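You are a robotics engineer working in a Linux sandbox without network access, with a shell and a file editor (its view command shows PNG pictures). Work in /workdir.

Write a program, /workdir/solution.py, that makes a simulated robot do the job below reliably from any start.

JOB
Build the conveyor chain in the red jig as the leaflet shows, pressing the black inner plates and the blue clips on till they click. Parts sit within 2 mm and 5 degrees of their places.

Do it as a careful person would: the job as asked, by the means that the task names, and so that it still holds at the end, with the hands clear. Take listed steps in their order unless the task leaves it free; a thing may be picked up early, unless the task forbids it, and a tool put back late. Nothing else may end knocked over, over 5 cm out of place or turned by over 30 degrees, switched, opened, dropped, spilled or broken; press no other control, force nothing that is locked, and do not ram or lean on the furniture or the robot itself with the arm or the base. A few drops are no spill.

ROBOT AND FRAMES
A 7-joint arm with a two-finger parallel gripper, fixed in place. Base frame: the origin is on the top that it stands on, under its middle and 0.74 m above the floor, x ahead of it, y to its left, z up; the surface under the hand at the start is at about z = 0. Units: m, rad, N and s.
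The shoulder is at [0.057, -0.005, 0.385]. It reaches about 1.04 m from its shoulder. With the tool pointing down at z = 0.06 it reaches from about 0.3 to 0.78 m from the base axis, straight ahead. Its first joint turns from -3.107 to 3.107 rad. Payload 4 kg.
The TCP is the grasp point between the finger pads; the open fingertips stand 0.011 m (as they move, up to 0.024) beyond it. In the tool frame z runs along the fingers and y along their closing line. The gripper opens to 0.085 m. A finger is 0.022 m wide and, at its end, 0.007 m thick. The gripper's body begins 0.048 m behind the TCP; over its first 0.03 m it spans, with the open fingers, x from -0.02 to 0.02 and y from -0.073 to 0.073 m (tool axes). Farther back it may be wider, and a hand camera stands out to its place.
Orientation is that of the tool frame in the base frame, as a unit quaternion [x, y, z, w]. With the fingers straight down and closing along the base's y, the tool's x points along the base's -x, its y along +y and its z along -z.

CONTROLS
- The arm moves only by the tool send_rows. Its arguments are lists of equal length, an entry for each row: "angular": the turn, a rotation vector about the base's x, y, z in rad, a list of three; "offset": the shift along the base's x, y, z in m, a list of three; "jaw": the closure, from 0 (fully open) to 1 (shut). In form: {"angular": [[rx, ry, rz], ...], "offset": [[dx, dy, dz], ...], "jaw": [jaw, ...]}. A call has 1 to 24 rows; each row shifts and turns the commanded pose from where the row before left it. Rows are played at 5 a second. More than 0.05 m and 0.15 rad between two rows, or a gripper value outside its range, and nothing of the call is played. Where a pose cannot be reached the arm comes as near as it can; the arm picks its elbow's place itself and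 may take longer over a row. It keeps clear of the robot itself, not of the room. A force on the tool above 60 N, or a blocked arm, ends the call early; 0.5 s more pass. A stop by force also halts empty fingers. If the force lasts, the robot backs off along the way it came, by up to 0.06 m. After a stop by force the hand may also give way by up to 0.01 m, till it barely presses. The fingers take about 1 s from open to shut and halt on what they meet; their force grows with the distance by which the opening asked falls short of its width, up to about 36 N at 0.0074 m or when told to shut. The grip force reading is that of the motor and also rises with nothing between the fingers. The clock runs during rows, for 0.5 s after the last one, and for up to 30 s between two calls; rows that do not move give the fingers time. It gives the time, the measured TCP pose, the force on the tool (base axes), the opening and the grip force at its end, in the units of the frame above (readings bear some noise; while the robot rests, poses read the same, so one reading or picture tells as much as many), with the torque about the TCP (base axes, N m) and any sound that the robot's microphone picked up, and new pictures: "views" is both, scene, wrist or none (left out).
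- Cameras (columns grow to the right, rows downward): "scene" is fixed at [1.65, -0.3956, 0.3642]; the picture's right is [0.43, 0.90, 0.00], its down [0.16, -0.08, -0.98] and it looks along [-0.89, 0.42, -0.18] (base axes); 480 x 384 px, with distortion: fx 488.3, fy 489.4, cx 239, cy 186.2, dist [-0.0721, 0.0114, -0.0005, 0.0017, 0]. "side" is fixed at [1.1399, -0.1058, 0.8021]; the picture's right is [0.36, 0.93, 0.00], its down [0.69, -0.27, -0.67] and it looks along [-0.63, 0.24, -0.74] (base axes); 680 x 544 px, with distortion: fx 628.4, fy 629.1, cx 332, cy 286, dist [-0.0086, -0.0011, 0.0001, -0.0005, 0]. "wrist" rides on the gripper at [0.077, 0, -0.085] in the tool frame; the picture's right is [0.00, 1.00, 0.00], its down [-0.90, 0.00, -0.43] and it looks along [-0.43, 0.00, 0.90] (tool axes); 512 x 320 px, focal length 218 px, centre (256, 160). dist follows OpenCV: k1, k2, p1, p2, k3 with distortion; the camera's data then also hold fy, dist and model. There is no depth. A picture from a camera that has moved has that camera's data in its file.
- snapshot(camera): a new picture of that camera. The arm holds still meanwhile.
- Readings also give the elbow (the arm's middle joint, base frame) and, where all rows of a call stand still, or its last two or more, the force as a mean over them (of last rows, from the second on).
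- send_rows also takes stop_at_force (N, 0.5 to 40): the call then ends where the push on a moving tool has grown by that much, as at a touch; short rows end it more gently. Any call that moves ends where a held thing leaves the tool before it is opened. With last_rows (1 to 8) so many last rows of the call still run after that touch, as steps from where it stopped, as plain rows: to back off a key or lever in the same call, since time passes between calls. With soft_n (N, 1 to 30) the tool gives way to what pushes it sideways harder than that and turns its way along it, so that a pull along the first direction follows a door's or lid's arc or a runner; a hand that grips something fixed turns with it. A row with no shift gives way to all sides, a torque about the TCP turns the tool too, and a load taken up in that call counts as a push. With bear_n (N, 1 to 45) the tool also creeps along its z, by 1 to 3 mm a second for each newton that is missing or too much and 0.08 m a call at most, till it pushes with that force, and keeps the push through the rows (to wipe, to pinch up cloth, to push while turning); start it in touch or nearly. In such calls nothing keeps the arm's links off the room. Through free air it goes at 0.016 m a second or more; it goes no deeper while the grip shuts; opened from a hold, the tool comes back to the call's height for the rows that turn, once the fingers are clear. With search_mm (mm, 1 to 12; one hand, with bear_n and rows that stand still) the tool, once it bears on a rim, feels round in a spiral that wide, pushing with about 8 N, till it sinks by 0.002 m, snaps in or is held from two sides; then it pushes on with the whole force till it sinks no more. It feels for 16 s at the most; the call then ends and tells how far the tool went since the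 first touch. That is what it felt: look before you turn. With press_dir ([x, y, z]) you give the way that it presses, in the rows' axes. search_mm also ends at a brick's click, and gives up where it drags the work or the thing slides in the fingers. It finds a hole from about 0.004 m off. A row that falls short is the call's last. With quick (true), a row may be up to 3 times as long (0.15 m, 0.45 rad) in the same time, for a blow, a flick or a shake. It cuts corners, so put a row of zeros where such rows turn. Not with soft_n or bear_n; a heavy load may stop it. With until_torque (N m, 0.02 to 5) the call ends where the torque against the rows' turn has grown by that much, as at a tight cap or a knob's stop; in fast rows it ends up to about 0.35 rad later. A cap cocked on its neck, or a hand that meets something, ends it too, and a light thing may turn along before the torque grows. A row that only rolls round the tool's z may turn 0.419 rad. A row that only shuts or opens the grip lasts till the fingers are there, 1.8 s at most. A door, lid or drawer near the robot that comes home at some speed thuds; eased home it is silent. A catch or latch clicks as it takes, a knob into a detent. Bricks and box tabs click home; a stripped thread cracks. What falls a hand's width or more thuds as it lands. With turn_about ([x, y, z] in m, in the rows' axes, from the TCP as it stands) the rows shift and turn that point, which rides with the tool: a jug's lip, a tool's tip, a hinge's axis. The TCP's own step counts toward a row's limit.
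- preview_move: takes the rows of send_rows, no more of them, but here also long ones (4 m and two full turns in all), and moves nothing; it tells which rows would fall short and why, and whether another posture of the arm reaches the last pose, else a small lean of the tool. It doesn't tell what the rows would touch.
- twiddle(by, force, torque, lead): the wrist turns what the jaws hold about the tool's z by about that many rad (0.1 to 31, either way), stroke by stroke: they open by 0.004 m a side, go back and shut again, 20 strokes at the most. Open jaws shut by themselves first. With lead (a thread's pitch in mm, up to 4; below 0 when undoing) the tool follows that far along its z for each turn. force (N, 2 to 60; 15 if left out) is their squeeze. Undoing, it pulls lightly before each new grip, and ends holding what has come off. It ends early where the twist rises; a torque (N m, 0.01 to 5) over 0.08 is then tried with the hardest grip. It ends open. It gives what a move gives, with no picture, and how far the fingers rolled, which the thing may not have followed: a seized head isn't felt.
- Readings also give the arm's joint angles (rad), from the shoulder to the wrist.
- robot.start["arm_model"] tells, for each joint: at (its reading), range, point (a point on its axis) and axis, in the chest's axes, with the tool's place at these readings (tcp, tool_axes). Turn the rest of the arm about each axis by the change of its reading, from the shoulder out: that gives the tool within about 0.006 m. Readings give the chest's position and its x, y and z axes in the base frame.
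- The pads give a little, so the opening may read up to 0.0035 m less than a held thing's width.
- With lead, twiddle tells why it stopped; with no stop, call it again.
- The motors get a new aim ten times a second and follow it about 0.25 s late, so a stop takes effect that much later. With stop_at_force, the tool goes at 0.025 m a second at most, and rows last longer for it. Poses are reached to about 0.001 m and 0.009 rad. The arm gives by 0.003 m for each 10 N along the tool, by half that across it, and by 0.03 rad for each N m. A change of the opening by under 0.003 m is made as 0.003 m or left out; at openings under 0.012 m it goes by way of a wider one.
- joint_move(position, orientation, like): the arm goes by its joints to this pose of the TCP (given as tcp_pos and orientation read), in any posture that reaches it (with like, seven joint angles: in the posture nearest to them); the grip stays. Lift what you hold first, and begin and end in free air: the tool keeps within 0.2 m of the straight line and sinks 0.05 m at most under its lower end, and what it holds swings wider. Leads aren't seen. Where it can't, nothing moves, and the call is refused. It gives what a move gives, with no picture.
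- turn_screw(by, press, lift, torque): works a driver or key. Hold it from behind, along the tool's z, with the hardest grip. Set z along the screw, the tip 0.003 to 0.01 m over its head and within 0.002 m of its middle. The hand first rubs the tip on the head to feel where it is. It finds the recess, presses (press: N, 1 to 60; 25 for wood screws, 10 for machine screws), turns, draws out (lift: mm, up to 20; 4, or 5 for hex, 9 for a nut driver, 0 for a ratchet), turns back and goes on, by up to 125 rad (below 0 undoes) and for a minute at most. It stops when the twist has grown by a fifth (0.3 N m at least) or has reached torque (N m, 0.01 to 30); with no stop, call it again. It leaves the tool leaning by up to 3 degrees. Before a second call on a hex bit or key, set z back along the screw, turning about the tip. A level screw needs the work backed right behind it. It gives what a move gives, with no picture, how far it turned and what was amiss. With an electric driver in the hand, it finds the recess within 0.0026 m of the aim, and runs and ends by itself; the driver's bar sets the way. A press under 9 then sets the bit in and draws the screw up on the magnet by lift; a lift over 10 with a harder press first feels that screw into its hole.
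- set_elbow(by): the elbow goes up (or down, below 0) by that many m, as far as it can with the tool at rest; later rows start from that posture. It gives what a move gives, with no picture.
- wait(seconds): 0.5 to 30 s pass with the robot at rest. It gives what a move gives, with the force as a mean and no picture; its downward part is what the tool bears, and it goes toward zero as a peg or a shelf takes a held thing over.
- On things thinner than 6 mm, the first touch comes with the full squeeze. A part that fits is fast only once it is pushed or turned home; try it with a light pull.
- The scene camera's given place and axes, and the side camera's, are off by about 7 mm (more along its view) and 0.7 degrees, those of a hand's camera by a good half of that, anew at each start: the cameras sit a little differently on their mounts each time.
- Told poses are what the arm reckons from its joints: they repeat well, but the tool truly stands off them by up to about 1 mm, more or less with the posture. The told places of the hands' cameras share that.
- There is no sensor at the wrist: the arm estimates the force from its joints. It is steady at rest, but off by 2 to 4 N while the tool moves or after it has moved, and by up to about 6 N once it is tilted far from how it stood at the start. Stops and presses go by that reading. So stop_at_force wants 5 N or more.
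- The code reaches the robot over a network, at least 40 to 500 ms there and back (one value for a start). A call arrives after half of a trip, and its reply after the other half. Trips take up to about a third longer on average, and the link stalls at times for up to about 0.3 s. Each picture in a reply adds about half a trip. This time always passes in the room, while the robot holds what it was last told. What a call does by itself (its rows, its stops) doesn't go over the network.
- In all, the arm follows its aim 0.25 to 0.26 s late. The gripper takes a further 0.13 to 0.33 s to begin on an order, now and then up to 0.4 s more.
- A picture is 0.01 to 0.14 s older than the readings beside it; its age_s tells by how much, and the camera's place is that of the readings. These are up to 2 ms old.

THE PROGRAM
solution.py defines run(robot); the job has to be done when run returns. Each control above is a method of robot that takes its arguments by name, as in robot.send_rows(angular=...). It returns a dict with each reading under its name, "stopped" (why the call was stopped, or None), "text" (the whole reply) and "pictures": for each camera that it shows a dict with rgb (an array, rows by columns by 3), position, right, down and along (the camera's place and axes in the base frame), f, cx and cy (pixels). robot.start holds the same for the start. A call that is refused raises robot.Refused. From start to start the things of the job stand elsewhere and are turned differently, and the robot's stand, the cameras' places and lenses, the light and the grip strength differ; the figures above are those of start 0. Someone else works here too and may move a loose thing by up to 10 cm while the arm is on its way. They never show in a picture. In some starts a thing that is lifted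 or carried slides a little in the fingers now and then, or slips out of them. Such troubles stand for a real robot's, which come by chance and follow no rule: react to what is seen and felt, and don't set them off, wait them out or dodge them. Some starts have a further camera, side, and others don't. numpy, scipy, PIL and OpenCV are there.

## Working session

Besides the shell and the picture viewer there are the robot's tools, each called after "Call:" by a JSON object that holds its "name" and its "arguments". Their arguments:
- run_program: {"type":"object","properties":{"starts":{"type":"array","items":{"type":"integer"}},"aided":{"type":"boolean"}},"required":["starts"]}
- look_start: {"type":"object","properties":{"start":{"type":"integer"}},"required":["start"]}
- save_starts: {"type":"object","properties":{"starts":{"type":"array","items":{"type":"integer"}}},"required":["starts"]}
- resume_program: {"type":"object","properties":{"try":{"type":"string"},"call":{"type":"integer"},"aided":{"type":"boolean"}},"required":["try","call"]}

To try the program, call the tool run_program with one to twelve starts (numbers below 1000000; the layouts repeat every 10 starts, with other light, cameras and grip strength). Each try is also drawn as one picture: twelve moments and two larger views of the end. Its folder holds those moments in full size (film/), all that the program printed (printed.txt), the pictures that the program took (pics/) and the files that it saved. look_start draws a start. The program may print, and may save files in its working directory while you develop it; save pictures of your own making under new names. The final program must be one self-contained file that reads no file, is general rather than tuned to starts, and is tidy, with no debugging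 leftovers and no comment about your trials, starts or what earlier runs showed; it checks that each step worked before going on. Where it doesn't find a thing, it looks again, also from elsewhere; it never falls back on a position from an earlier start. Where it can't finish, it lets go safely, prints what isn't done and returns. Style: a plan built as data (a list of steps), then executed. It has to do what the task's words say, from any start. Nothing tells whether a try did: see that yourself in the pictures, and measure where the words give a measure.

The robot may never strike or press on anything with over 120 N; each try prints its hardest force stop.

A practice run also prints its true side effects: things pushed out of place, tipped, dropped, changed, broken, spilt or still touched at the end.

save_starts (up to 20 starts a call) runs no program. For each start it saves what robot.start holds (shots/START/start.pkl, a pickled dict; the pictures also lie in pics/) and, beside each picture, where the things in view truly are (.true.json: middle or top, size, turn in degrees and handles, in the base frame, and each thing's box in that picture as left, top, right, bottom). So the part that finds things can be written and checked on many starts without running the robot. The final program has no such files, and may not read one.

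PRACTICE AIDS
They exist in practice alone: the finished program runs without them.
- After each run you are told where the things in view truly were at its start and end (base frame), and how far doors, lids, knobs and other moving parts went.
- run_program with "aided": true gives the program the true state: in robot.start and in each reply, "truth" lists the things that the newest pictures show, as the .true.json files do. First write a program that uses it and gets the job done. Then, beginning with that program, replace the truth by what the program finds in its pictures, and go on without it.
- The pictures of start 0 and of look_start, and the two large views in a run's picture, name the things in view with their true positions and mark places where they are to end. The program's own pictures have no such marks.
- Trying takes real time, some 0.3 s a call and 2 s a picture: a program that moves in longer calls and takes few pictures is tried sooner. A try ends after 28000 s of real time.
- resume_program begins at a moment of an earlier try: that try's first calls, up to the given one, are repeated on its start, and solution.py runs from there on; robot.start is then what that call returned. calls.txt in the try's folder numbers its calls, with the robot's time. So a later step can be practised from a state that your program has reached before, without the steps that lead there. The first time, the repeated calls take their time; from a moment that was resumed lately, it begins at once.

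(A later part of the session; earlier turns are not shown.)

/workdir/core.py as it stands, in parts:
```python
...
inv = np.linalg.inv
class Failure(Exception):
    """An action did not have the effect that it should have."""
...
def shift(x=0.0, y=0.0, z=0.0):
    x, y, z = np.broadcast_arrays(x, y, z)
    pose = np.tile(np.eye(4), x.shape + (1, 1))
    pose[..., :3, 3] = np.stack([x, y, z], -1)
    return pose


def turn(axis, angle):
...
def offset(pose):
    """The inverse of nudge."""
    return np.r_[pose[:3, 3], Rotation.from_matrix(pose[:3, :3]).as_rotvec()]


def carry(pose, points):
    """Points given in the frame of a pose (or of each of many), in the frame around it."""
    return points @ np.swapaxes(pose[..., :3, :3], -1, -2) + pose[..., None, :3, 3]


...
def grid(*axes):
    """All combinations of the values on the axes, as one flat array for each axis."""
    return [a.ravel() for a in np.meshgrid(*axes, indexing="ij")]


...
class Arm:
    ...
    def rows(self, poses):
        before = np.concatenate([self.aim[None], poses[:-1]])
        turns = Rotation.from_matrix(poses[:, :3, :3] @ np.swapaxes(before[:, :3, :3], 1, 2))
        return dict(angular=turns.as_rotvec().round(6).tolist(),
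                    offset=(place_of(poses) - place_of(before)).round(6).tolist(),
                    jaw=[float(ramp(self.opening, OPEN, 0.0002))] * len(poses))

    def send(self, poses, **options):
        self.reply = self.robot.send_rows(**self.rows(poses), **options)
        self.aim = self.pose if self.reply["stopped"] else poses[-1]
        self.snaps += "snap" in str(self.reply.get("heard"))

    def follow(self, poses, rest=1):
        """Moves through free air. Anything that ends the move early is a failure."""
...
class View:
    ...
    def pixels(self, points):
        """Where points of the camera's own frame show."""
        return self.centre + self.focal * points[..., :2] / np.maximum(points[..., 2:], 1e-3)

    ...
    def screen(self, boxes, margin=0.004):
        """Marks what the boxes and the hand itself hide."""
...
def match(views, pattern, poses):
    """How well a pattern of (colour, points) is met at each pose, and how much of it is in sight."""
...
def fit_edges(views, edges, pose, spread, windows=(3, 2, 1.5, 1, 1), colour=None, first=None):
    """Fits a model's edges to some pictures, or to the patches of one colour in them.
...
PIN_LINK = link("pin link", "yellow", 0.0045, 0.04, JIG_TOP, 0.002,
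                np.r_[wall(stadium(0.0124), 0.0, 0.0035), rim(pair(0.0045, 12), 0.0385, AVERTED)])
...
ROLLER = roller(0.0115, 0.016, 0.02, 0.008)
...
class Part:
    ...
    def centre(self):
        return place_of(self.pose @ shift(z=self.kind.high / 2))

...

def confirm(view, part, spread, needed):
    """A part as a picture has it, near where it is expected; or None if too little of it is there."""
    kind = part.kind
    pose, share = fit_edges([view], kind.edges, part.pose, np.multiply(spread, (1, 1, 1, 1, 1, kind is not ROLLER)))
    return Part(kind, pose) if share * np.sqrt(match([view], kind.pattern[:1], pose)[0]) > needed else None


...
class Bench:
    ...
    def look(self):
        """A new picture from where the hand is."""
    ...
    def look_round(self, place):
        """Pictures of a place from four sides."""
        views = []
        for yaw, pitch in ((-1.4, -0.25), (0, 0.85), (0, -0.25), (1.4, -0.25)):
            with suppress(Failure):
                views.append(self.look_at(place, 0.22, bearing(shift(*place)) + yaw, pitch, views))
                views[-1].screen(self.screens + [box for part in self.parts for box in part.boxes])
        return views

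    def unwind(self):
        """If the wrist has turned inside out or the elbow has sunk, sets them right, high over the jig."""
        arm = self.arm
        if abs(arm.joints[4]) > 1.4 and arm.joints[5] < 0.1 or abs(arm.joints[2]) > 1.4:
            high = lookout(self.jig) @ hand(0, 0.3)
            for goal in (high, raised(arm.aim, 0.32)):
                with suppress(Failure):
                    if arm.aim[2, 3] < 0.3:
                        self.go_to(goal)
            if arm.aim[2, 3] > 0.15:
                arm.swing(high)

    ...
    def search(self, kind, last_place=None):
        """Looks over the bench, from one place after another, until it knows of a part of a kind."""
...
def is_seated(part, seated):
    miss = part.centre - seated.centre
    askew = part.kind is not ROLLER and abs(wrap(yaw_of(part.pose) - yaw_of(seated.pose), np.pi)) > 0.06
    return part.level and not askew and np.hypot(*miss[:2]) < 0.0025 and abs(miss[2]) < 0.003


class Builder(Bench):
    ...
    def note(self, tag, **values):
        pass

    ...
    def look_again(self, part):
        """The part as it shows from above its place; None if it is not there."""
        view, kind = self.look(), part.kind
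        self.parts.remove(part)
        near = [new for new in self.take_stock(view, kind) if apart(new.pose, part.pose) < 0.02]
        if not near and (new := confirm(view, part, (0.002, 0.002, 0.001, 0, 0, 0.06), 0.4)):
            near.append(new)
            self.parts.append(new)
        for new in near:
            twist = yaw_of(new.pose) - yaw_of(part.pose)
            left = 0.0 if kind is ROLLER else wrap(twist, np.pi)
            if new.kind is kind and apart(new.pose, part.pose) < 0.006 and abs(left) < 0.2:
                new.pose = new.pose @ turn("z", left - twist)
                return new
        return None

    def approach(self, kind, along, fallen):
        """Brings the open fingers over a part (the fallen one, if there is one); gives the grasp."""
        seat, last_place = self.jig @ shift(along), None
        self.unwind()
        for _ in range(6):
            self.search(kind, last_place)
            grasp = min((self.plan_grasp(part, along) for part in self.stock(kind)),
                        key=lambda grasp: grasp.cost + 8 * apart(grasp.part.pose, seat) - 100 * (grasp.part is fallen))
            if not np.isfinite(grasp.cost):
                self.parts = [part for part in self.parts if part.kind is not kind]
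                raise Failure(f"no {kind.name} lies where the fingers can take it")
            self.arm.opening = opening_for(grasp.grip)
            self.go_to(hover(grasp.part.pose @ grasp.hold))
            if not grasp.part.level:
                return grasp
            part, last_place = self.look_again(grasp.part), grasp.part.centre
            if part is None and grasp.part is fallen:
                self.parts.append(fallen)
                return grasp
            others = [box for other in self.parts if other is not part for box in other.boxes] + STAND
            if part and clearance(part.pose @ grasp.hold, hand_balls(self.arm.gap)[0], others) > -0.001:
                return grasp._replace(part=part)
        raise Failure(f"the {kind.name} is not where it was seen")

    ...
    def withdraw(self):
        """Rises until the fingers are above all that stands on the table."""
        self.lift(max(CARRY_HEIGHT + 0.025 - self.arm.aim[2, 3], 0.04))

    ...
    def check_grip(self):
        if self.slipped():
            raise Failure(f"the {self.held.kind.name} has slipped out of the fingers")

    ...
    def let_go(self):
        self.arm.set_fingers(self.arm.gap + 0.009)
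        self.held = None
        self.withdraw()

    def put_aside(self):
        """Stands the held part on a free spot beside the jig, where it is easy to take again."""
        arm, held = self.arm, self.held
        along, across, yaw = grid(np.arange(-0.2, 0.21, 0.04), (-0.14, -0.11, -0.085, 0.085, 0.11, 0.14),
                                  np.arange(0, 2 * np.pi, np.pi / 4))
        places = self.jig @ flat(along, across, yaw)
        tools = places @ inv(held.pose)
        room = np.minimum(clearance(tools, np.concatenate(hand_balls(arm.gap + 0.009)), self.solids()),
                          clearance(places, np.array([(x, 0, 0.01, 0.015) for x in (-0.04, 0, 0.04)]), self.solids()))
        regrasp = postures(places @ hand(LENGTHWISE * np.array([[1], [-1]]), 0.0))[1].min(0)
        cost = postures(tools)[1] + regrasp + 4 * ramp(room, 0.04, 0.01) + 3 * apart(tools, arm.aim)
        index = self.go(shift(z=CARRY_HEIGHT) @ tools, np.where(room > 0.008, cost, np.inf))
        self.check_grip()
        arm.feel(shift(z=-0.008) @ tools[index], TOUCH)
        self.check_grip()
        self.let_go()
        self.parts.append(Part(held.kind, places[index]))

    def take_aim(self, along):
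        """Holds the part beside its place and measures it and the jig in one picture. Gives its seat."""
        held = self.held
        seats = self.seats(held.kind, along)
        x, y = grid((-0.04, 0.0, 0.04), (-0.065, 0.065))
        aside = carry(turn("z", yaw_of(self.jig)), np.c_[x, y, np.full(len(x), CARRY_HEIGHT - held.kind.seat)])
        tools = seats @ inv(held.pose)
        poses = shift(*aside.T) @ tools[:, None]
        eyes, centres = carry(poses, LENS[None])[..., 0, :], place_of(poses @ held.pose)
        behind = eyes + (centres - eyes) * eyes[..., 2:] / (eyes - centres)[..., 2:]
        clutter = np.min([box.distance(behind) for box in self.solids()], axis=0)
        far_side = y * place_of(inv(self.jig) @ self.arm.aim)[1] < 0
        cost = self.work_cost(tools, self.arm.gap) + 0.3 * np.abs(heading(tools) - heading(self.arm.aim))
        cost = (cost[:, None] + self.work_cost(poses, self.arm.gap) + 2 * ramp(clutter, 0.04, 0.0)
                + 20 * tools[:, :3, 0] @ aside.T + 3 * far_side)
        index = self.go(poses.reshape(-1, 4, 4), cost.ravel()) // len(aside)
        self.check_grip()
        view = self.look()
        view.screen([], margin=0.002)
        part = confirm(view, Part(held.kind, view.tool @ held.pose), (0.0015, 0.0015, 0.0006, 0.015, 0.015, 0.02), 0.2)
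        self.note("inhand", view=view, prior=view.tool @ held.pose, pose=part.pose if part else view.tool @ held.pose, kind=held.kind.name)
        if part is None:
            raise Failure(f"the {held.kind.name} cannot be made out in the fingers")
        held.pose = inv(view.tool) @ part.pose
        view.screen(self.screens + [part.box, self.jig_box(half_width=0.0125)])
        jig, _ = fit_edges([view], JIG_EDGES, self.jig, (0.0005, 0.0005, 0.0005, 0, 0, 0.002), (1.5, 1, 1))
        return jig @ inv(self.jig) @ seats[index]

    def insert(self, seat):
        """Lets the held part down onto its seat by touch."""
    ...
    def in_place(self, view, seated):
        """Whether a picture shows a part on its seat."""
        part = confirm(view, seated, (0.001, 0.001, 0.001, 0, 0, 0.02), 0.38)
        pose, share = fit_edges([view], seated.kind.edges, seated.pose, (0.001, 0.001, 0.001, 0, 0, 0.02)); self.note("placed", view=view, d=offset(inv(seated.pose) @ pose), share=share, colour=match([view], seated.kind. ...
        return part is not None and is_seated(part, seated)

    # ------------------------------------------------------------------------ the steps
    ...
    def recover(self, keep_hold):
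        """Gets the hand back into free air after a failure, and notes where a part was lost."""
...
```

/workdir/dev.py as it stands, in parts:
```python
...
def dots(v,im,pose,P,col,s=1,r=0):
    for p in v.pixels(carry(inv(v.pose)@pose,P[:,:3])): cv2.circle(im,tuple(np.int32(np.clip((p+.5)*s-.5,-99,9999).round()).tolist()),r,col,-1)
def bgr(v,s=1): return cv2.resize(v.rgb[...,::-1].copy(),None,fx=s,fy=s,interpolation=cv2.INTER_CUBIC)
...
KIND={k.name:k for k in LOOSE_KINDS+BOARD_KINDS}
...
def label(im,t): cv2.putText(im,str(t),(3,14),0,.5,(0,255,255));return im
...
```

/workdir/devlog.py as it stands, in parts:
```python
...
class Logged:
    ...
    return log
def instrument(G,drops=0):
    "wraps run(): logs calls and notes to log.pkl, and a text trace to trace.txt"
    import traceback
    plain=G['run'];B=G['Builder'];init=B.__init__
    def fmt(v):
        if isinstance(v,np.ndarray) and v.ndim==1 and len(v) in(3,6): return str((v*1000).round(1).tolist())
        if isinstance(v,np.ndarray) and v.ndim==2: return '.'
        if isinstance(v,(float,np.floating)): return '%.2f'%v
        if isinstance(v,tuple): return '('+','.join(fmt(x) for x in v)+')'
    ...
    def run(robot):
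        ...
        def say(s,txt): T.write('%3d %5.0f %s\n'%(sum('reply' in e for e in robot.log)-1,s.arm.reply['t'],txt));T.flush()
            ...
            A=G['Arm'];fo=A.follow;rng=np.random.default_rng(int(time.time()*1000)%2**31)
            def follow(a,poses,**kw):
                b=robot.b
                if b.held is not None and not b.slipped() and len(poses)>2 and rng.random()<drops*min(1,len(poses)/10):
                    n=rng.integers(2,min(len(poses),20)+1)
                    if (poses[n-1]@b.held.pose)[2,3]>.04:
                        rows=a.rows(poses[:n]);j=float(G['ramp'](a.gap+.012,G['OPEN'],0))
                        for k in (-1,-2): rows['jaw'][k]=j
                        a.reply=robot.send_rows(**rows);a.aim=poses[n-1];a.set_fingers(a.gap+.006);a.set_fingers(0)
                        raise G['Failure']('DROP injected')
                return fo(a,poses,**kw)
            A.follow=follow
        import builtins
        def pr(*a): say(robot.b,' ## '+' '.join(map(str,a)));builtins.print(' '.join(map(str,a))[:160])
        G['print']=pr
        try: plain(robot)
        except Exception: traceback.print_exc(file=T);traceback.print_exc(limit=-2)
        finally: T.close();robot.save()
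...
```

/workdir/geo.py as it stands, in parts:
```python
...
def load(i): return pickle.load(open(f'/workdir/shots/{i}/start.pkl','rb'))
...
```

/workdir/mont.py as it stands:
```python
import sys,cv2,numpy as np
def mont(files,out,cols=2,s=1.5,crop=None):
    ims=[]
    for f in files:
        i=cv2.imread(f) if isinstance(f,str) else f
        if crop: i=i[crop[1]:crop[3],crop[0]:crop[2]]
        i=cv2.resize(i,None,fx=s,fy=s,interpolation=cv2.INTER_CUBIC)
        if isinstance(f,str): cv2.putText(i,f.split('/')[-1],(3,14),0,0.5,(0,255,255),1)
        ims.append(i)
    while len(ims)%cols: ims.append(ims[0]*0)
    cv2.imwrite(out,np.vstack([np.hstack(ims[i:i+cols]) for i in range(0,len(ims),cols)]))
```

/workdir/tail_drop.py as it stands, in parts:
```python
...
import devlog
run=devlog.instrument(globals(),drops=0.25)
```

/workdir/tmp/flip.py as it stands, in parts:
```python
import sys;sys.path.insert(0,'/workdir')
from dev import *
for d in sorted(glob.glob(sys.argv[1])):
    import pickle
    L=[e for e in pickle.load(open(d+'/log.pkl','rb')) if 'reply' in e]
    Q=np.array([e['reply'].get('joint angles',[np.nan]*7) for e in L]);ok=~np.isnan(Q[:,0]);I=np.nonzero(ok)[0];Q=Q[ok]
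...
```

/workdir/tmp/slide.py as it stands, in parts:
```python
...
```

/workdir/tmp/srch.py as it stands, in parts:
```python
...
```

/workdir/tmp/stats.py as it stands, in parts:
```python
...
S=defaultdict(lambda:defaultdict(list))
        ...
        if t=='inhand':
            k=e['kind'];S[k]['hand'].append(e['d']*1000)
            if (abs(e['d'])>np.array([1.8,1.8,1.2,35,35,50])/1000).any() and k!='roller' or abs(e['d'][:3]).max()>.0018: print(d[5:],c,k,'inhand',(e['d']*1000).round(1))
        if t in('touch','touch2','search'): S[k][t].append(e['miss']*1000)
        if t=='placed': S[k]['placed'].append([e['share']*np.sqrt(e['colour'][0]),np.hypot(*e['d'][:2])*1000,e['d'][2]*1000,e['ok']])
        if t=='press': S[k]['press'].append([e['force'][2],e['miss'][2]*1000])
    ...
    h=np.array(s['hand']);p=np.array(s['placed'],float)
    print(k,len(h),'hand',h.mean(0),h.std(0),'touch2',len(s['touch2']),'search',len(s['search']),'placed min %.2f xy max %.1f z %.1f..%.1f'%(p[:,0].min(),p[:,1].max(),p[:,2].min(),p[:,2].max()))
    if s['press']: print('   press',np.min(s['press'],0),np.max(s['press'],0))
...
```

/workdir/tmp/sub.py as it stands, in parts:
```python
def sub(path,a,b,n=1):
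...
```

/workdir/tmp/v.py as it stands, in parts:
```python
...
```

```bash
cd /workdir; cat > tmp/hand7.py <<'E'
import sys;sys.path.insert(0,'/workdir/tmp')
from hand4 import *
for e in D: e['view'].colours={k:np.float32(c) for k,c in e['view'].colours.items()}
def fit(v,k,pose,sp=(0.0015, 0.0015, 0.0006, 0.015, 0.015, 0.02)):
    p,sh=fit_edges([v],k.edges,pose,np.multiply(sp,(1,1,1,1,1,k is not ROLLER)));return sh*np.sqrt(match([v],k.pattern[:1],p)[0]),p
def multi(v,k,T,pr):
    out=[]
    for drop,al,sw in zip(*grid((0,.003,.006,.009,.012),(0,-.005,.005),(0,-.12,.12))):
        s,p=fit(v,k,shift(z=-drop)@T@shift(al)@turn('y',sw)@inv(T)@pr);out.append((s,drop,al,sw,p))
    return out
RES={}
for k in KIND.values():
    for sl in ((0,0,0),(.003,0,0),(.007,0,0),(0,.005,0),(0,-.005,0),(0.004,0,.15),(0,0,-.15)):
        for e in [e for e in D if e['kind']==k.name][::1 if sl==(0,0,0) else 4]:
            v=e['view'];T=v.told@inv(e['cam']);pr=shift(z=sl[0])@T@shift(sl[1])@turn('y',sl[2])@inv(T)@e['prior2']
            ref=fit(v,k,e['prior2'])[1];RES.setdefault((k.name,sl),[]).append((ref,multi(v,k,T,pr)))
pickle.dump(RES,open('tmp/multi.pkl','wb'))
E
time OMP_NUM_THREADS=1 python3 tmp/hand7.py; cat > tmp/hand8.py <<'E'
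import sys,pickle;sys.path.insert(0,'/workdir')
from dev import *
RES=pickle.load(open('tmp/multi.pkl','rb'))
for a,b,c in ((.9,.88,.93),(.85,.85,.9)):
  print(a,b,c)
  for (k,sl),L in RES.items():
    R=[]
    for ref,out in L:
        s=np.array([o[0]*(a if o[1] else 1)*(b if o[2] else 1)*(c if o[3] else 1) for o in out]);i=s.argmax();p=out[i][4]
        d=(Part(KIND[k],p).centre-Part(KIND[k],ref).centre)*1000;R.append((i>0,np.hypot(*d[:2]),abs(d[2]),np.degrees(np.arccos(min(1,p[:3,2]@ref[:3,2]))),out[i][0]))
    R=np.array(R);print('  %-12s'%k,sl,'slid %.2f xy %.1f/%.1f z %.1f/%.1f tilt %.1f/%.1f min score %.2f'%(R[:,0].mean(),R[:,1].mean(),R[:,1].max(),R[:,2].mean(),R[:,2].max(),R[:,3].mean(),R[:,3].max(),R[:,4].min()))
E
python3 tmp/hand8.py
```

```text
0.9 0.88 0.93
  pin link     (0, 0, 0) slid 0.25 xy 0.7/4.7 z 1.0/6.0 tilt 0.1/0.3 min score 0.56
  pin link     (0.003, 0, 0) slid 0.80 xy 0.9/1.9 z 1.5/2.8 tilt 1.7/7.1 min score 0.55
  pin link     (0.007, 0, 0) slid 1.00 xy 0.6/0.7 z 0.8/0.8 tilt 0.1/0.2 min score 0.56
  pin link     (0, 0.005, 0) slid 1.00 xy 0.0/0.0 z 0.0/0.0 tilt 0.0/0.0 min score 0.56
  pin link     (0, -0.005, 0) slid 1.00 xy 1.7/5.0 z 2.2/6.1 tilt 0.3/0.6 min score 0.64
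  pin link     (0.004, 0, 0.15) slid 0.80 xy 1.5/2.8 z 2.3/3.9 tilt 2.7/8.6 min score 0.54
  pin link     (0, 0, -0.15) slid 1.00 xy 1.4/3.6 z 3.3/8.4 tilt 4.0/9.2 min score 0.60
  bush link    (0, 0, 0) slid 0.00 xy 0.0/0.0 z 0.0/0.0 tilt 0.0/0.0 min score 0.57
  bush link    (0.003, 0, 0) slid 0.62 xy 1.0/1.6 z 1.3/2.5 tilt 0.3/0.7 min score 0.64
  bush link    (0.007, 0, 0) slid 1.00 xy 0.6/0.9 z 0.8/1.5 tilt 0.3/0.7 min score 0.63
  bush link    (0, 0.005, 0) slid 0.88 xy 0.0/0.2 z 0.0/0.0 tilt 0.0/0.4 min score 0.61
  bush link    (0, -0.005, 0) slid 0.88 xy 0.8/4.3 z 0.8/3.2 tilt 0.2/0.9 min score 0.64
  bush link    (0.004, 0, 0.15) slid 1.00 xy 0.8/1.8 z 1.0/1.8 tilt 1.0/1.5 min score 0.63
  bush link    (0, 0, -0.15) slid 0.88 xy 0.3/1.5 z 0.2/0.6 tilt 1.9/7.9 min score 0.57
  roller       (0, 0, 0) slid 0.28 xy 0.1/2.3 z 0.1/2.2 tilt 1.8/7.5 min score 0.30
  roller       (0.003, 0, 0) slid 0.47 xy 1.3/2.5 z 1.6/2.8 tilt 1.1/7.3 min score 0.30
  roller       (0.007, 0, 0) slid 1.00 xy 1.0/3.0 z 1.2/3.7 tilt 1.9/7.2 min score 0.33
  roller       (0, 0.005, 0) slid 1.00 xy 0.1/0.5 z 0.1/0.6 tilt 2.7/7.1 min score 0.30
  roller       (0, -0.005, 0) slid 0.87 xy 0.7/4.6 z 0.7/4.0 tilt 1.4/7.2 min score 0.30
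  roller       (0.004, 0, 0.15) slid 0.93 xy 1.6/3.2 z 2.1/4.0 tilt 2.1/8.7 min score 0.28
  roller       (0, 0, -0.15) slid 0.73 xy 0.3/2.2 z 0.2/1.7 tilt 3.8/9.0 min score 0.36
  inner plate  (0, 0, 0) slid 0.00 xy 0.0/0.0 z 0.0/0.0 tilt 0.0/0.0 min score 0.78
  inner plate  (0.003, 0, 0) slid 0.00 xy 1.7/2.2 z 1.9/2.1 tilt 1.2/1.3 min score 0.86
  inner plate  (0.007, 0, 0) slid 1.00 xy 0.5/0.7 z 0.6/0.6 tilt 0.4/0.4 min score 0.85
  inner plate  (0, 0.005, 0) slid 1.00 xy 0.0/0.0 z 0.0/0.0 tilt 0.0/0.0 min score 0.78
  inner plate  (0, -0.005, 0) slid 0.67 xy 0.6/1.6 z 0.6/1.4 tilt 0.3/0.8 min score 0.79
  inner plate  (0.004, 0, 0.15) slid 1.00 xy 1.3/1.7 z 1.7/3.2 tilt 1.3/2.3 min score 0.84
  inner plate  (0, 0, -0.15) slid 1.00 xy 0.3/0.4 z 0.3/0.4 tilt 0.4/0.6 min score 0.79
  outer plate  (0, 0, 0) slid 0.17 xy 0.2/1.5 z 0.1/0.6 tilt 0.5/6.3 min score 0.61
  outer plate  (0.003, 0, 0) slid 0.80 xy 0.8/2.5 z 0.9/2.3 tilt 0.3/1.2 min score 0.64
  outer plate  (0.007, 0, 0) slid 1.00 xy 0.8/1.0 z 1.0/1.4 tilt 0.6/0.9 min score 0.64
  outer plate  (0, 0.005, 0) slid 0.80 xy 0.2/1.1 z 0.0/0.1 tilt 0.2/1.0 min score 0.55
  outer plate  (0, -0.005, 0) slid 1.00 xy 1.1/5.7 z 1.6/8.0 tilt 1.3/6.6 min score 0.61
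  outer plate  (0.004, 0, 0.15) slid 1.00 xy 1.9/2.5 z 2.7/3.4 tilt 2.3/3.4 min score 0.62
  outer plate  (0, 0, -0.15) slid 1.00 xy 1.1/3.8 z 1.5/6.2 tilt 2.0/6.7 min score 0.62
  clip         (0, 0, 0) slid 0.00 xy 0.0/0.0 z 0.0/0.0 tilt 0.0/0.0 min score 0.80
  clip         (0.003, 0, 0) slid 0.40 xy 1.3/2.0 z 1.6/2.2 tilt 0.9/1.2 min score 0.81
  clip         (0.007, 0, 0) slid 1.00 xy 0.7/1.3 z 0.8/1.4 tilt 0.5/0.7 min score 0.85
  clip         (0, 0.005, 0) slid 1.00 xy 0.0/0.0 z 0.0/0.0 tilt 0.0/0.0 min score 0.82
  clip         (0, -0.005, 0) slid 0.80 xy 0.1/0.5 z 0.1/0.3 tilt 0.0/0.1 min score 0.82
  clip         (0.004, 0, 0.15) slid 1.00 xy 2.2/2.9 z 2.8/3.3 tilt 1.8/2.1 min score 0.83
  clip         (0, 0, -0.15) slid 1.00 xy 0.3/0.3 z 0.3/0.4 tilt 0.6/0.8 min score 0.84
0.85 0.85 0.9
  pin link     (0, 0, 0) slid 0.20 xy 0.4/2.7 z 0.6/5.6 tilt 0.4/6.3 min score 0.54
  pin link     (0.003, 0, 0) slid 0.80 xy 0.9/1.9 z 1.5/2.8 tilt 1.7/7.1 min score 0.55
  pin link     (0.007, 0, 0) slid 1.00 xy 0.6/0.7 z 0.8/0.8 tilt 0.1/0.2 min score 0.56
  pin link     (0, 0.005, 0) slid 1.00 xy 0.0/0.0 z 0.0/0.0 tilt 0.0/0.0 min score 0.56
  pin link     (0, -0.005, 0) slid 1.00 xy 1.0/5.0 z 1.2/6.1 tilt 0.1/0.3 min score 0.64
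  pin link     (0.004, 0, 0.15) slid 0.80 xy 1.6/2.8 z 2.8/3.9 tilt 3.0/8.6 min score 0.54
  pin link     (0, 0, -0.15) slid 1.00 xy 1.0/3.6 z 1.7/7.8 tilt 2.5/7.9 min score 0.57
  bush link    (0, 0, 0) slid 0.00 xy 0.0/0.0 z 0.0/0.0 tilt 0.0/0.0 min score 0.57
  bush link    (0.003, 0, 0) slid 0.50 xy 1.2/1.6 z 1.6/2.5 tilt 0.4/0.7 min score 0.64
  bush link    (0.007, 0, 0) slid 1.00 xy 0.6/0.9 z 0.8/1.5 tilt 0.3/0.7 min score 0.63
  bush link    (0, 0.005, 0) slid 0.88 xy 0.0/0.2 z 0.0/0.0 tilt 0.0/0.4 min score 0.61
  bush link    (0, -0.005, 0) slid 0.75 xy 0.6/4.3 z 0.5/3.2 tilt 0.1/0.9 min score 0.57
  bush link    (0.004, 0, 0.15) slid 1.00 xy 1.1/2.3 z 1.5/3.5 tilt 1.2/2.2 min score 0.53
  bush link    (0, 0, -0.15) slid 0.88 xy 0.3/1.5 z 0.2/0.6 tilt 1.9/7.9 min score 0.57
  roller       (0, 0, 0) slid 0.17 xy 0.0/0.4 z 0.0/0.3 tilt 1.1/7.0 min score 0.30
  roller       (0.003, 0, 0) slid 0.33 xy 1.4/2.5 z 1.9/3.0 tilt 0.7/7.3 min score 0.26
  roller       (0.007, 0, 0) slid 1.00 xy 1.0/3.0 z 1.2/3.7 tilt 1.5/7.2 min score 0.33
  roller       (0, 0.005, 0) slid 1.00 xy 0.1/0.5 z 0.1/0.6 tilt 2.7/7.1 min score 0.30
  roller       (0, -0.005, 0) slid 0.87 xy 0.7/4.6 z 0.7/4.0 tilt 1.4/7.2 min score 0.30
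  roller       (0.004, 0, 0.15) slid 0.80 xy 1.6/3.2 z 2.1/4.4 tilt 3.0/8.8 min score 0.28
  roller       (0, 0, -0.15) slid 0.73 xy 0.3/2.2 z 0.2/1.7 tilt 3.8/9.0 min score 0.36
  inner plate  (0, 0, 0) slid 0.00 xy 0.0/0.0 z 0.0/0.0 tilt 0.0/0.0 min score 0.78
  inner plate  (0.003, 0, 0) slid 0.00 xy 1.7/2.2 z 1.9/2.1 tilt 1.2/1.3 min score 0.86
  inner plate  (0.007, 0, 0) slid 1.00 xy 0.5/0.7 z 0.6/0.6 tilt 0.4/0.4 min score 0.85
  inner plate  (0, 0.005, 0) slid 1.00 xy 0.0/0.0 z 0.0/0.0 tilt 0.0/0.0 min score 0.78
  inner plate  (0, -0.005, 0) slid 0.67 xy 0.6/1.6 z 0.6/1.4 tilt 0.3/0.8 min score 0.79
  inner plate  (0.004, 0, 0.15) slid 1.00 xy 2.0/3.4 z 2.4/3.2 tilt 1.7/2.3 min score 0.74
  inner plate  (0, 0, -0.15) slid 1.00 xy 0.3/0.4 z 0.3/0.4 tilt 0.4/0.6 min score 0.79
  outer plate  (0, 0, 0) slid 0.06 xy 0.1/1.4 z 0.0/0.3 tilt 0.0/0.9 min score 0.58
  outer plate  (0.003, 0, 0) slid 0.80 xy 0.8/2.5 z 0.9/2.3 tilt 0.3/1.2 min score 0.64
  outer plate  (0.007, 0, 0) slid 1.00 xy 0.8/1.0 z 1.0/1.4 tilt 0.6/0.9 min score 0.64
  outer plate  (0, 0.005, 0) slid 0.80 xy 0.2/1.1 z 0.0/0.1 tilt 0.2/1.0 min score 0.55
  outer plate  (0, -0.005, 0) slid 1.00 xy 1.1/5.7 z 1.6/8.0 tilt 1.3/6.6 min score 0.61
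  outer plate  (0.004, 0, 0.15) slid 1.00 xy 1.9/2.5 z 2.7/3.4 tilt 2.3/3.4 min score 0.62
  outer plate  (0, 0, -0.15) slid 1.00 xy 1.1/3.8 z 1.5/6.2 tilt 2.0/6.7 min score 0.62
  clip         (0, 0, 0) slid 0.00 xy 0.0/0.0 z 0.0/0.0 tilt 0.0/0.0 min score 0.80
  clip         (0.003, 0, 0) slid 0.40 xy 1.3/2.0 z 1.6/2.2 tilt 0.9/1.2 min score 0.81
  clip         (0.007, 0, 0) slid 1.00 xy 0.7/1.3 z 0.8/1.4 tilt 0.5/0.7 min score 0.85
  clip         (0, 0.005, 0) slid 1.00 xy 0.0/0.0 z 0.0/0.0 tilt 0.0/0.0 min score 0.82
  clip         (0, -0.005, 0) slid 0.80 xy 0.1/0.5 z 0.1/0.3 tilt 0.0/0.1 min score 0.82
  clip         (0.004, 0, 0.15) slid 1.00 xy 2.7/3.2 z 3.2/3.3 tilt 2.0/2.1 min score 0.75
  clip         (0, 0, -0.15) slid 1.00 xy 0.3/0.3 z 0.3/0.4 tilt 0.6/0.8 min score 0.84
real	1m4.696s
user	1m3.436s
sys	0m1.301s
```

```bash
cd /workdir; cat > tmp/hand9.py <<'E'
import sys;sys.path.insert(0,'/workdir/tmp')
from hand4 import *
L=[]
for e in D:
    k=KIND[e['kind']]
    if k not in(ROLLER,PIN_LINK): continue
    v=e['view'];v.colours={k:np.float32(c) for k,c in v.colours.items()}
    p,sh=fit_edges([v],k.edges,e['prior2'],np.multiply((0.0015, 0.0015, 0.0006, 0.015, 0.015, 0.02),(1,1,1,1,1,k is not ROLLER)));c=match([v],k.pattern[:1],p)[0];L.append((sh*c**.5,sh,c,e,p))
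ims=[]
for k in(ROLLER,PIN_LINK):
  for s,sh,c,e,p in sorted([l for l in L if l[3]['kind']==k.name],key=lambda l:l[0])[:4]:
    v=e['view'];S=6 if k is ROLLER else 3;im=bgr(v,S);dots(v,im,p,k.edges,(0,255,0),S,1)
    q=(v.pixels(carry(inv(v.pose),Part(k,p).centre[None]))[0]*S).astype(int);x,y=max(q[0]-200,0),max(q[1]-170,0)
    ims.append(label(im[y:y+340,x:x+400].copy(),'%s %.2f %.2f'%(e['d'][-2:],sh,c)))
cv2.imwrite('tmp/a.png',np.vstack([np.hstack(ims[:4]),np.hstack(ims[4:])]))
print(np.sort([l[2] for l in L if l[3]['kind']=='roller']))
E
OMP_NUM_THREADS=1 python3 tmp/hand9.py
```

```text
[0.11 0.14 0.18 0.19 0.2  0.22 0.22 0.26 0.27 0.3  0.31 0.32 0.33 0.35 0.37 0.38 0.38 0.38 0.38 0.39 0.48 0.49 0.54 0.55 0.58 0.6  0.62 0.63 0.71 0.72 0.76 0.77 0.77 0.8  0.81 0.81 0.81 0.83 0.85
 0.88 0.88 0.88 0.89 0.9  0.91 0.91 0.91 0.92 0.92 0.92 0.94 0.94 0.94 0.95 0.95 0.95 0.95 0.96 0.96 0.97]
```

View /workdir/tmp/a.png

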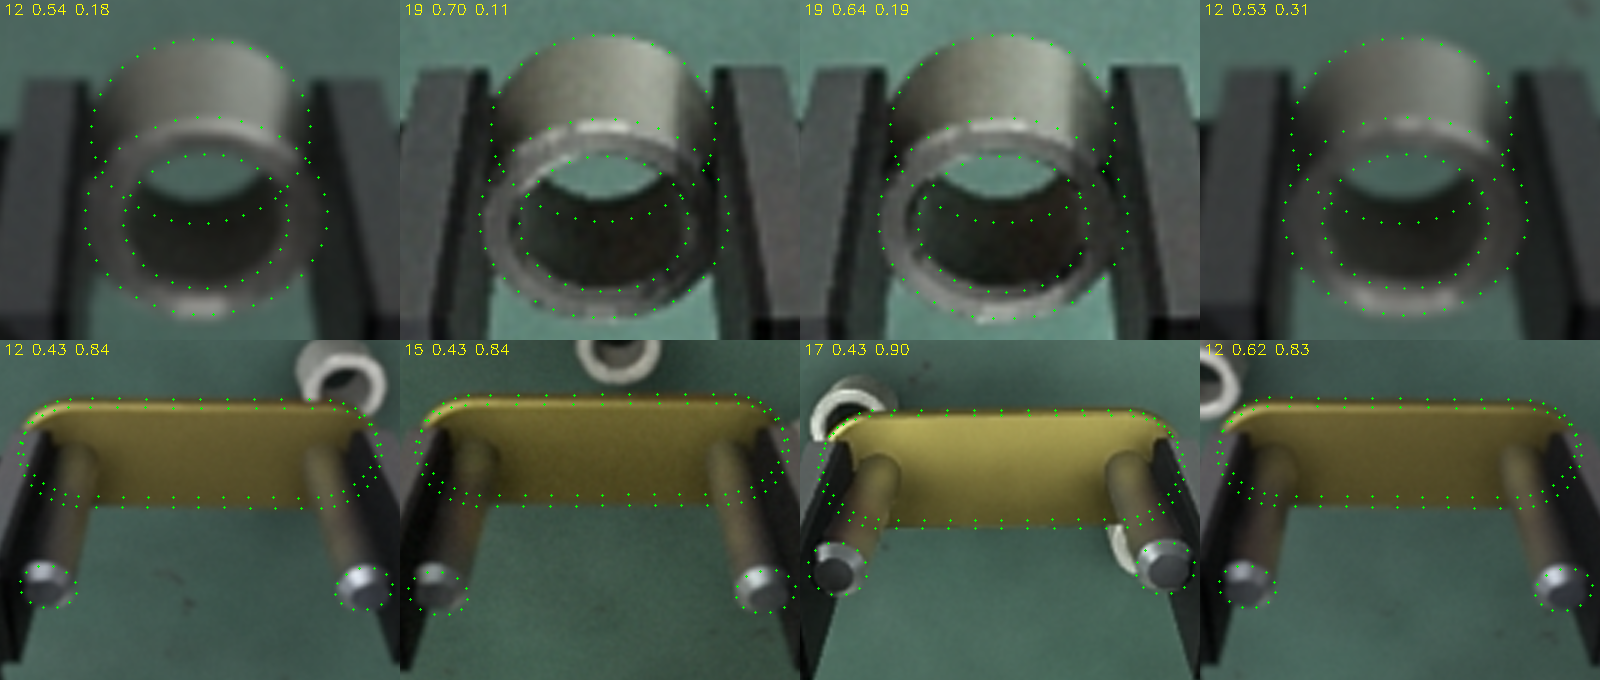

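```bash
cd /workdir; cat > tmp/p.py <<'E'
import sys;sys.path.insert(0,'/workdir/tmp')
from sub import sub
sub('d_things','''def confirm(view, part, spread, needed):
    """A part as a picture has it, near where it is expected; or None if too little of it is there."""
    kind = part.kind
    pose, share = fit_edges([view], kind.edges, part.pose, np.multiply(spread, (1, 1, 1, 1, 1, kind is not ROLLER)))
    return Part(kind, pose) if share * np.sqrt(match([view], kind.pattern[:1], pose)[0]) > needed else None
''','''def appraise(view, kind, pose, spread):
    """A part as a picture has it near the pose where it is expected, and how much of it is there."""
    pose, share = fit_edges([view], kind.edges, pose, np.multiply(spread, (1, 1, 1, 1, 1, kind is not ROLLER)))
    return Part(kind, pose), share * np.sqrt(match([view], kind.pattern[:1], pose)[0])
''')
sub('f_builder','''        if not near and (new := confirm(view, part, (0.002, 0.002, 0.001, 0, 0, 0.06), 0.4)):
''','''        new, score = appraise(view, kind, part.pose, (0.002, 0.002, 0.001, 0, 0, 0.06))
        if not near and score > 0.4:
''')
sub('f_builder','''        self.check_grip()
        view = self.look()
        view.screen([], margin=0.002)
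        part = confirm(view, Part(held.kind, view.tool @ held.pose), (0.0015, 0.0015, 0.0006, 0.015, 0.015, 0.02), 0.2)
        self.note("inhand", view=view, prior=view.tool @ held.pose, pose=part.pose if part else view.tool @ held.pose, kind=held.kind.name)
        if part is None:
            raise Failure(f"the {held.kind.name} cannot be made out in the fingers")
        held.pose = inv(view.tool) @ part.pose
''','''        view = self.look()
        self.check_grip()
        part = self.sight_held(view)
''')
sub('f_builder','''    def take_aim(self, along):''','''    def sight_held(self, view):
        """Measures the part in the fingers, where it may also have slid or swung."""
        held, spread = self.held, (0.0015, 0.0015, 0.0006, 0.015, 0.015, 0.02)
        view.screen([], margin=0.002)
        view.colours["white"] = view.colours["grey"]        # as it looks in the hand's shadow
        drop, along, swing = grid(np.arange(0, 0.013, 0.003), (0, -0.005, 0.005), (0, -0.12, 0.12))
        poses = shift(z=-drop) @ view.tool @ shift(along) @ turn("y", swing) @ held.pose
        parts, scores = zip(*[appraise(view, held.kind, pose, spread) for pose in poses])
        chance = np.where(drop, 0.8, 1) * np.where(along, 0.75, 1) * np.where(swing, 0.85, 1)
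        best = np.argmax(scores * chance)
        self.note("inhand", view=view, prior=view.tool @ held.pose, pose=parts[best].pose, kind=held.kind.name, best=best, score=scores[best], first=scores[0])
        if scores[best] < 0.3:
            raise Failure(f"the {held.kind.name} cannot be made out in the fingers")
        held.pose = inv(view.tool) @ parts[best].pose
        return parts[best]

    def take_aim(self, along):''')
sub('f_builder','''        part = confirm(view, seated, (0.001, 0.001, 0.001, 0, 0, 0.02), 0.38)
        pose, share = fit_edges([view], seated.kind.edges, seated.pose, (0.001, 0.001, 0.001, 0, 0, 0.02)); self.note("placed", view=view, d=offset(inv(seated.pose) @ pose), share=share, colour=match([view], seated.kind.pattern[:1], pose), ok=part is not None)
        return part is not None and is_seated(part, seated)
''','''        part, score = appraise(view, seated.kind, seated.pose, (0.001, 0.001, 0.001, 0, 0, 0.02))
        self.note("placed", view=view, d=offset(inv(seated.pose) @ part.pose), score=score, ok=score > 0.38 and is_seated(part, seated))
        return score > 0.38 and is_seated(part, seated)
''')
sub('f_builder','''            self.withdraw()
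        if self.held is not None and not keep_hold:''','''            with suppress(Failure):
                self.withdraw()
        if self.jig is not None:
            self.unwind()
        if self.held is not None and not keep_hold:''')
sub('f_builder','''        arm = self.arm
        yaws = np.arange(0, 2 * np.pi, np.pi / 4)
''','''        arm = self.arm
        self.unwind()
        yaws = np.arange(0, 2 * np.pi, np.pi / 4)
''')
sub('f_builder','''        self.unwind()
        for _ in range(6):
            self.search(kind, last_place)
''','''        for _ in range(6):
            self.unwind()
            self.search(kind, last_place)
''')
sub('f_builder','''            break
    with suppress(Failure):
''','''            with suppress(Failure):
                builder.recover(keep_hold=False)
            break
    with suppress(Failure):
''')
sub('b_arm','''        self.reply = self.robot.send_rows(**self.rows(poses), **options)
''','''        try:
            self.reply = self.robot.send_rows(**self.rows(poses), **options)
        except self.robot.Refused as refusal:
            raise Failure(f"a move was refused: {refusal}") from refusal
''')
sub('tmp/stats.py',"e['share']*np.sqrt(e['colour'][0])","e['score']")
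sub('tmp/stats.py',"k=e['kind'];S[k]['hand'].append(e['d']*1000)","k=e['kind'];S[k]['hand'].append(e['d']*1000);S[k]['sc'].append(e['score'])")
sub('tmp/stats.py',"if (abs(e['d'])>","if e['best'] or (abs(e['d'])>")
sub('tmp/stats.py',"(e['d']*1000).round(1))","(e['d']*1000).round(1),e['best'],round(e['first'],2),round(e['score'],2))")
sub('tmp/stats.py',"'touch2',len","'min %.2f'%min(s['sc']),'touch2',len")
sub('/workdir/devlog.py',"        import builtins\n","""        if slides:
            ta=B.take_aim;rs=np.random.default_rng(int(time.time()*1000)%2**31)
            def take_aim(s,along):
                if rs.random()<slides and not getattr(s.held,'slid',0):
                    d,a,w=rs.uniform(0,.008),rs.normal()*.002,rs.normal()*.06;T=s.arm.pose
                    s.held.pose=np.linalg.inv(T)@G['shift'](z=d)@T@G['shift'](a)@G['turn']('y',w)@s.held.pose;s.held.slid=1;say(s,' !! SLIDE injected %.1f %.1f %.2f'%(d*1e3,a*1e3,w))
                return ta(s,along)
            B.take_aim=take_aim
        import builtins
""")
sub('/workdir/devlog.py',"def instrument(G,drops=0):","def instrument(G,drops=0,slides=0):")
E
python3 tmp/p.py; sed -i 's/drops=0.25/drops=0.2,slides=0.15/' tail_drop.py; ./build.sh tail_drop.py; python3 -c "import core"; grep -n "confirm" core.py
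```

```text
(no output)
```

Call:
{"name": "run_program", "arguments": {"starts": [0,28,23,24], "aided": true}}

```text
start 0: the program ran to its end; ended at 0 s after 0 calls; force stops 0; side effects: none; picture: runs/013_start0/film.png
truly, at the start (base frame, m): pin link middle [0.414, 0.047, 0.02], turned 176.0 degrees; outer plate middle [0.166, 0.126, 0.02], turned -1.0 degrees; pin link middle [0.715, 0.018, 0.02], turned -107.0 degrees; outer plate middle [0.169, 0.236, 0.02], turned -1.0 degrees; bush link middle [0.747, 0.313, 0.012], turned 0.0 degrees; bush link middle [0.787, 0.109, 0.012], turned 100.0 degrees; bush link middle [0.886, 0.21, 0.012], turned 41.0 degrees; nylon roller middle [0.395, 0.27, 0.008], turned -117.0 degrees; nylon roller middle [0.346, 0.341, 0.008], turned -15.0 degrees; nylon roller middle [0.642, 0.228, 0.008], turned -166.0 degrees; nylon roller middle [0.723, 0.249, 0.008], turned -95.0 degrees; nylon roller middle [0.549, 0.299, 0.008], turned 109.0 degrees; nylon roller middle [0.589, 0.372, 0.008], turned -138.0 degrees; push-on clip middle [0.168, 0.181, 0.019], turned -1.0 degrees; push-on clip middle [0.17, 0.291, 0.019], turned -1.0 degrees; inner plate middle [0.272, 0.124, 0.02], turned -1.0 degrees
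truly, at the end (base frame, m): pin link middle [0.414, 0.047, 0.02], turned 176.0 degrees; outer plate middle [0.166, 0.126, 0.02], turned -1.0 degrees; pin link middle [0.715, 0.018, 0.02], turned -107.0 degrees; outer plate middle [0.169, 0.236, 0.02], turned -1.0 degrees; bush link middle [0.747, 0.313, 0.012], turned 0.0 degrees; bush link middle [0.787, 0.109, 0.012], turned 100.0 degrees; bush link middle [0.886, 0.21, 0.012], turned 41.0 degrees; nylon roller middle [0.395, 0.27, 0.008], turned -117.0 degrees; nylon roller middle [0.346, 0.341, 0.008], turned -15.0 degrees; nylon roller middle [0.642, 0.228, 0.008], turned -166.0 degrees; nylon roller middle [0.723, 0.249, 0.008], turned -95.0 degrees; nylon roller middle [0.549, 0.299, 0.008], turned 109.0 degrees; nylon roller middle [0.589, 0.372, 0.008], turned -138.0 degrees; push-on clip middle [0.168, 0.181, 0.019], turned -1.0 degrees; push-on clip middle [0.17, 0.291, 0.019], turned -1.0 degrees; inner plate middle [0.272, 0.124, 0.02], turned -1.0 degrees
Traceback (most recent call last):
  File "solution.py", line 1014, in sight_jig
    arm.move(raised(arm.aim, 0.40))
    ~~~~~~~~^^^^^^^^^^^^^^^^^^^^^^^
  File "solution.py", line 281, in move
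    self.follow(line(self.aim, pose), rest)
    ~~~~~~~~~~~^^^^^^^^^^^^^^^^^^^^^^^^^^^^
TypeError: instrument.<locals>.run.<locals>.follow() takes 2 positional arguments but 3 were given
real time 0 s, calls 1

start 28: the program ran to its end; ended at 0 s after 0 calls; force stops 0; side effects: none; picture: runs/013_start28/film.png
truly, at the start (base frame, m): pin link middle [0.763, 0.265, 0.02], turned 55.0 degrees; outer plate middle [-0.004, 0.234, 0.02], turned -2.0 degrees; pin link middle [0.649, 0.213, 0.02], turned 89.0 degrees; outer plate middle [-0.001, 0.344, 0.02], turned -2.0 degrees; bush link middle [0.4, 0.159, 0.012], turned -32.0 degrees; bush link middle [0.657, 0.357, 0.012], turned -98.0 degrees; bush link middle [0.447, 0.353, 0.012], turned 160.0 degrees; nylon roller middle [0.204, 0.438, 0.008], turned 52.0 degrees; nylon roller middle [0.234, 0.331, 0.008], turned -52.0 degrees; nylon roller middle [0.287, 0.092, 0.008], turned -83.0 degrees; nylon roller middle [0.13, 0.064, 0.008], turned -101.0 degrees; nylon roller middle [0.565, 0.315, 0.008], turned -62.0 degrees; nylon roller middle [0.471, 0.023, 0.008], turned -165.0 degrees; push-on clip middle [-0.003, 0.289, 0.019], turned -2.0 degrees; push-on clip middle [0.001, 0.399, 0.019], turned -2.0 degrees; inner plate middle [0.101, 0.23, 0.02], turned -2.0 degrees
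truly, at the end (base frame, m): pin link middle [0.763, 0.265, 0.02], turned 55.0 degrees; outer plate middle [-0.004, 0.234, 0.02], turned -2.0 degrees; pin link middle [0.649, 0.213, 0.02], turned 89.0 degrees; outer plate middle [-0.001, 0.344, 0.02], turned -2.0 degrees; bush link middle [0.4, 0.159, 0.012], turned -32.0 degrees; bush link middle [0.657, 0.357, 0.012], turned -98.0 degrees; bush link middle [0.447, 0.353, 0.012], turned 160.0 degrees; nylon roller middle [0.204, 0.438, 0.008], turned 52.0 degrees; nylon roller middle [0.234, 0.331, 0.008], turned -52.0 degrees; nylon roller middle [0.287, 0.092, 0.008], turned -83.0 degrees; nylon roller middle [0.13, 0.064, 0.008], turned -101.0 degrees; nylon roller middle [0.565, 0.315, 0.008], turned -62.0 degrees; nylon roller middle [0.471, 0.023, 0.008], turned -165.0 degrees; push-on clip middle [-0.003, 0.289, 0.019], turned -2.0 degrees; push-on clip middle [0.001, 0.399, 0.019], turned -2.0 degrees; inner plate middle [0.101, 0.23, 0.02], turned -2.0 degrees
Traceback (most recent call last):
  File "solution.py", line 1014, in sight_jig
    arm.move(raised(arm.aim, 0.40))
    ~~~~~~~~^^^^^^^^^^^^^^^^^^^^^^^
  File "solution.py", line 281, in move
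    self.follow(line(self.aim, pose), rest)
    ~~~~~~~~~~~^^^^^^^^^^^^^^^^^^^^^^^^^^^^
TypeError: instrument.<locals>.run.<locals>.follow() takes 2 positional arguments but 3 were given
real time 0 s, calls 1

start 23: the program ran to its end; ended at 0 s after 0 calls; force stops 0; side effects: none; picture: runs/013_start23/film.png
truly, at the start (base frame, m): pin link middle [0.59, 0.324, 0.02], turned -102.0 degrees; outer plate middle [0.025, 0.25, 0.02], turned -13.0 degrees; pin link middle [0.675, 0.146, 0.02], turned -94.0 degrees; outer plate middle [0.05, 0.357, 0.02], turned -13.0 degrees; bush link middle [0.747, 0.046, 0.012], turned -28.0 degrees; bush link middle [0.413, 0.355, 0.012], turned -149.0 degrees; bush link middle [0.751, 0.137, 0.012], turned 144.0 degrees; nylon roller middle [0.324, 0.304, 0.008], turned -5.0 degrees; nylon roller middle [0.434, 0.289, 0.008], turned -68.0 degrees; nylon roller middle [0.258, 0.039, 0.008], turned -105.0 degrees; nylon roller middle [0.504, 0.304, 0.008], turned -144.0 degrees; nylon roller middle [0.698, 0.264, 0.008], turned -26.0 degrees; nylon roller middle [0.794, 0.255, 0.008], turned -5.0 degrees; push-on clip middle [0.038, 0.303, 0.019], turned -13.0 degrees; push-on clip middle [0.063, 0.41, 0.019], turned -13.0 degrees; inner plate middle [0.128, 0.225, 0.02], turned -13.0 degrees
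truly, at the end (base frame, m): pin link middle [0.59, 0.324, 0.02], turned -102.0 degrees; outer plate middle [0.025, 0.25, 0.02], turned -13.0 degrees; pin link middle [0.675, 0.146, 0.02], turned -94.0 degrees; outer plate middle [0.05, 0.357, 0.02], turned -13.0 degrees; bush link middle [0.747, 0.046, 0.012], turned -28.0 degrees; bush link middle [0.413, 0.355, 0.012], turned -149.0 degrees; bush link middle [0.751, 0.137, 0.012], turned 144.0 degrees; nylon roller middle [0.324, 0.304, 0.008], turned -5.0 degrees; nylon roller middle [0.434, 0.289, 0.008], turned -68.0 degrees; nylon roller middle [0.258, 0.039, 0.008], turned -105.0 degrees; nylon roller middle [0.504, 0.304, 0.008], turned -144.0 degrees; nylon roller middle [0.698, 0.264, 0.008], turned -26.0 degrees; nylon roller middle [0.794, 0.255, 0.008], turned -5.0 degrees; push-on clip middle [0.038, 0.303, 0.019], turned -13.0 degrees; push-on clip middle [0.063, 0.41, 0.019], turned -13.0 degrees; inner plate middle [0.128, 0.225, 0.02], turned -13.0 degrees
Traceback (most recent call last):
  File "solution.py", line 1014, in sight_jig
    arm.move(raised(arm.aim, 0.40))
    ~~~~~~~~^^^^^^^^^^^^^^^^^^^^^^^
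  File "solution.py", line 281, in move
    self.follow(line(self.aim, pose), rest)
    ~~~~~~~~~~~^^^^^^^^^^^^^^^^^^^^^^^^^^^^
TypeError: instrument.<locals>.run.<locals>.follow() takes 2 positional arguments but 3 were given
real time 0 s, calls 1

start 24: the program ran to its end; ended at 0 s after 0 calls; force stops 0; side effects: none; picture: runs/013_start24/film.png
truly, at the start (base frame, m): pin link middle [0.771, -0.415, 0.02], turned -135.0 degrees; outer plate middle [0.266, 0.121, 0.02], turned -58.0 degrees; pin link middle [0.686, -0.214, 0.02], turned 130.0 degrees; outer plate middle [0.359, 0.179, 0.02], turned -58.0 degrees; bush link middle [0.494, -0.032, 0.012], turned 137.0 degrees; bush link middle [0.669, -0.301, 0.012], turned -17.0 degrees; bush link middle [0.711, -0.129, 0.012], turned 34.0 degrees; nylon roller middle [0.535, 0.071, 0.008], turned 152.0 degrees; nylon roller middle [0.659, -0.042, 0.008], turned -45.0 degrees; nylon roller middle [0.595, -0.144, 0.008], turned -54.0 degrees; nylon roller middle [0.407, -0.211, 0.008], turned -142.0 degrees; nylon roller middle [0.57, -0.337, 0.008], turned 8.0 degrees; nylon roller middle [0.554, -0.098, 0.008], turned -48.0 degrees; push-on clip middle [0.312, 0.15, 0.019], turned -58.0 degrees; push-on clip middle [0.406, 0.208, 0.019], turned -58.0 degrees; inner plate middle [0.322, 0.031, 0.02], turned -58.0 degrees
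truly, at the end (base frame, m): pin link middle [0.771, -0.415, 0.02], turned -135.0 degrees; outer plate middle [0.266, 0.121, 0.02], turned -58.0 degrees; pin link middle [0.686, -0.214, 0.02], turned 130.0 degrees; outer plate middle [0.359, 0.179, 0.02], turned -58.0 degrees; bush link middle [0.494, -0.032, 0.012], turned 137.0 degrees; bush link middle [0.669, -0.301, 0.012], turned -17.0 degrees; bush link middle [0.711, -0.129, 0.012], turned 34.0 degrees; nylon roller middle [0.535, 0.071, 0.008], turned 152.0 degrees; nylon roller middle [0.659, -0.042, 0.008], turned -45.0 degrees; nylon roller middle [0.595, -0.144, 0.008], turned -54.0 degrees; nylon roller middle [0.407, -0.211, 0.008], turned -142.0 degrees; nylon roller middle [0.57, -0.337, 0.008], turned 8.0 degrees; nylon roller middle [0.554, -0.098, 0.008], turned -48.0 degrees; push-on clip middle [0.312, 0.15, 0.019], turned -58.0 degrees; push-on clip middle [0.406, 0.208, 0.019], turned -58.0 degrees; inner plate middle [0.322, 0.031, 0.02], turned -58.0 degrees
Traceback (most recent call last):
  File "solution.py", line 1014, in sight_jig
    arm.move(raised(arm.aim, 0.40))
    ~~~~~~~~^^^^^^^^^^^^^^^^^^^^^^^
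  File "solution.py", line 281, in move
    self.follow(line(self.aim, pose), rest)
    ~~~~~~~~~~~^^^^^^^^^^^^^^^^^^^^^^^^^^^^
TypeError: instrument.<locals>.run.<locals>.follow() takes 2 positional arguments but 3 were given
real time 0 s, calls 1
```

```bash
cd /workdir; sed -i 's/def follow(a,poses,\*\*kw):/def follow(a,poses,*ar,**kw):/; s/return fo(a,poses,\*\*kw)/return fo(a,poses,*ar,**kw)/' devlog.py; rm -rf runs/013_*
```

```text
(no output)
```

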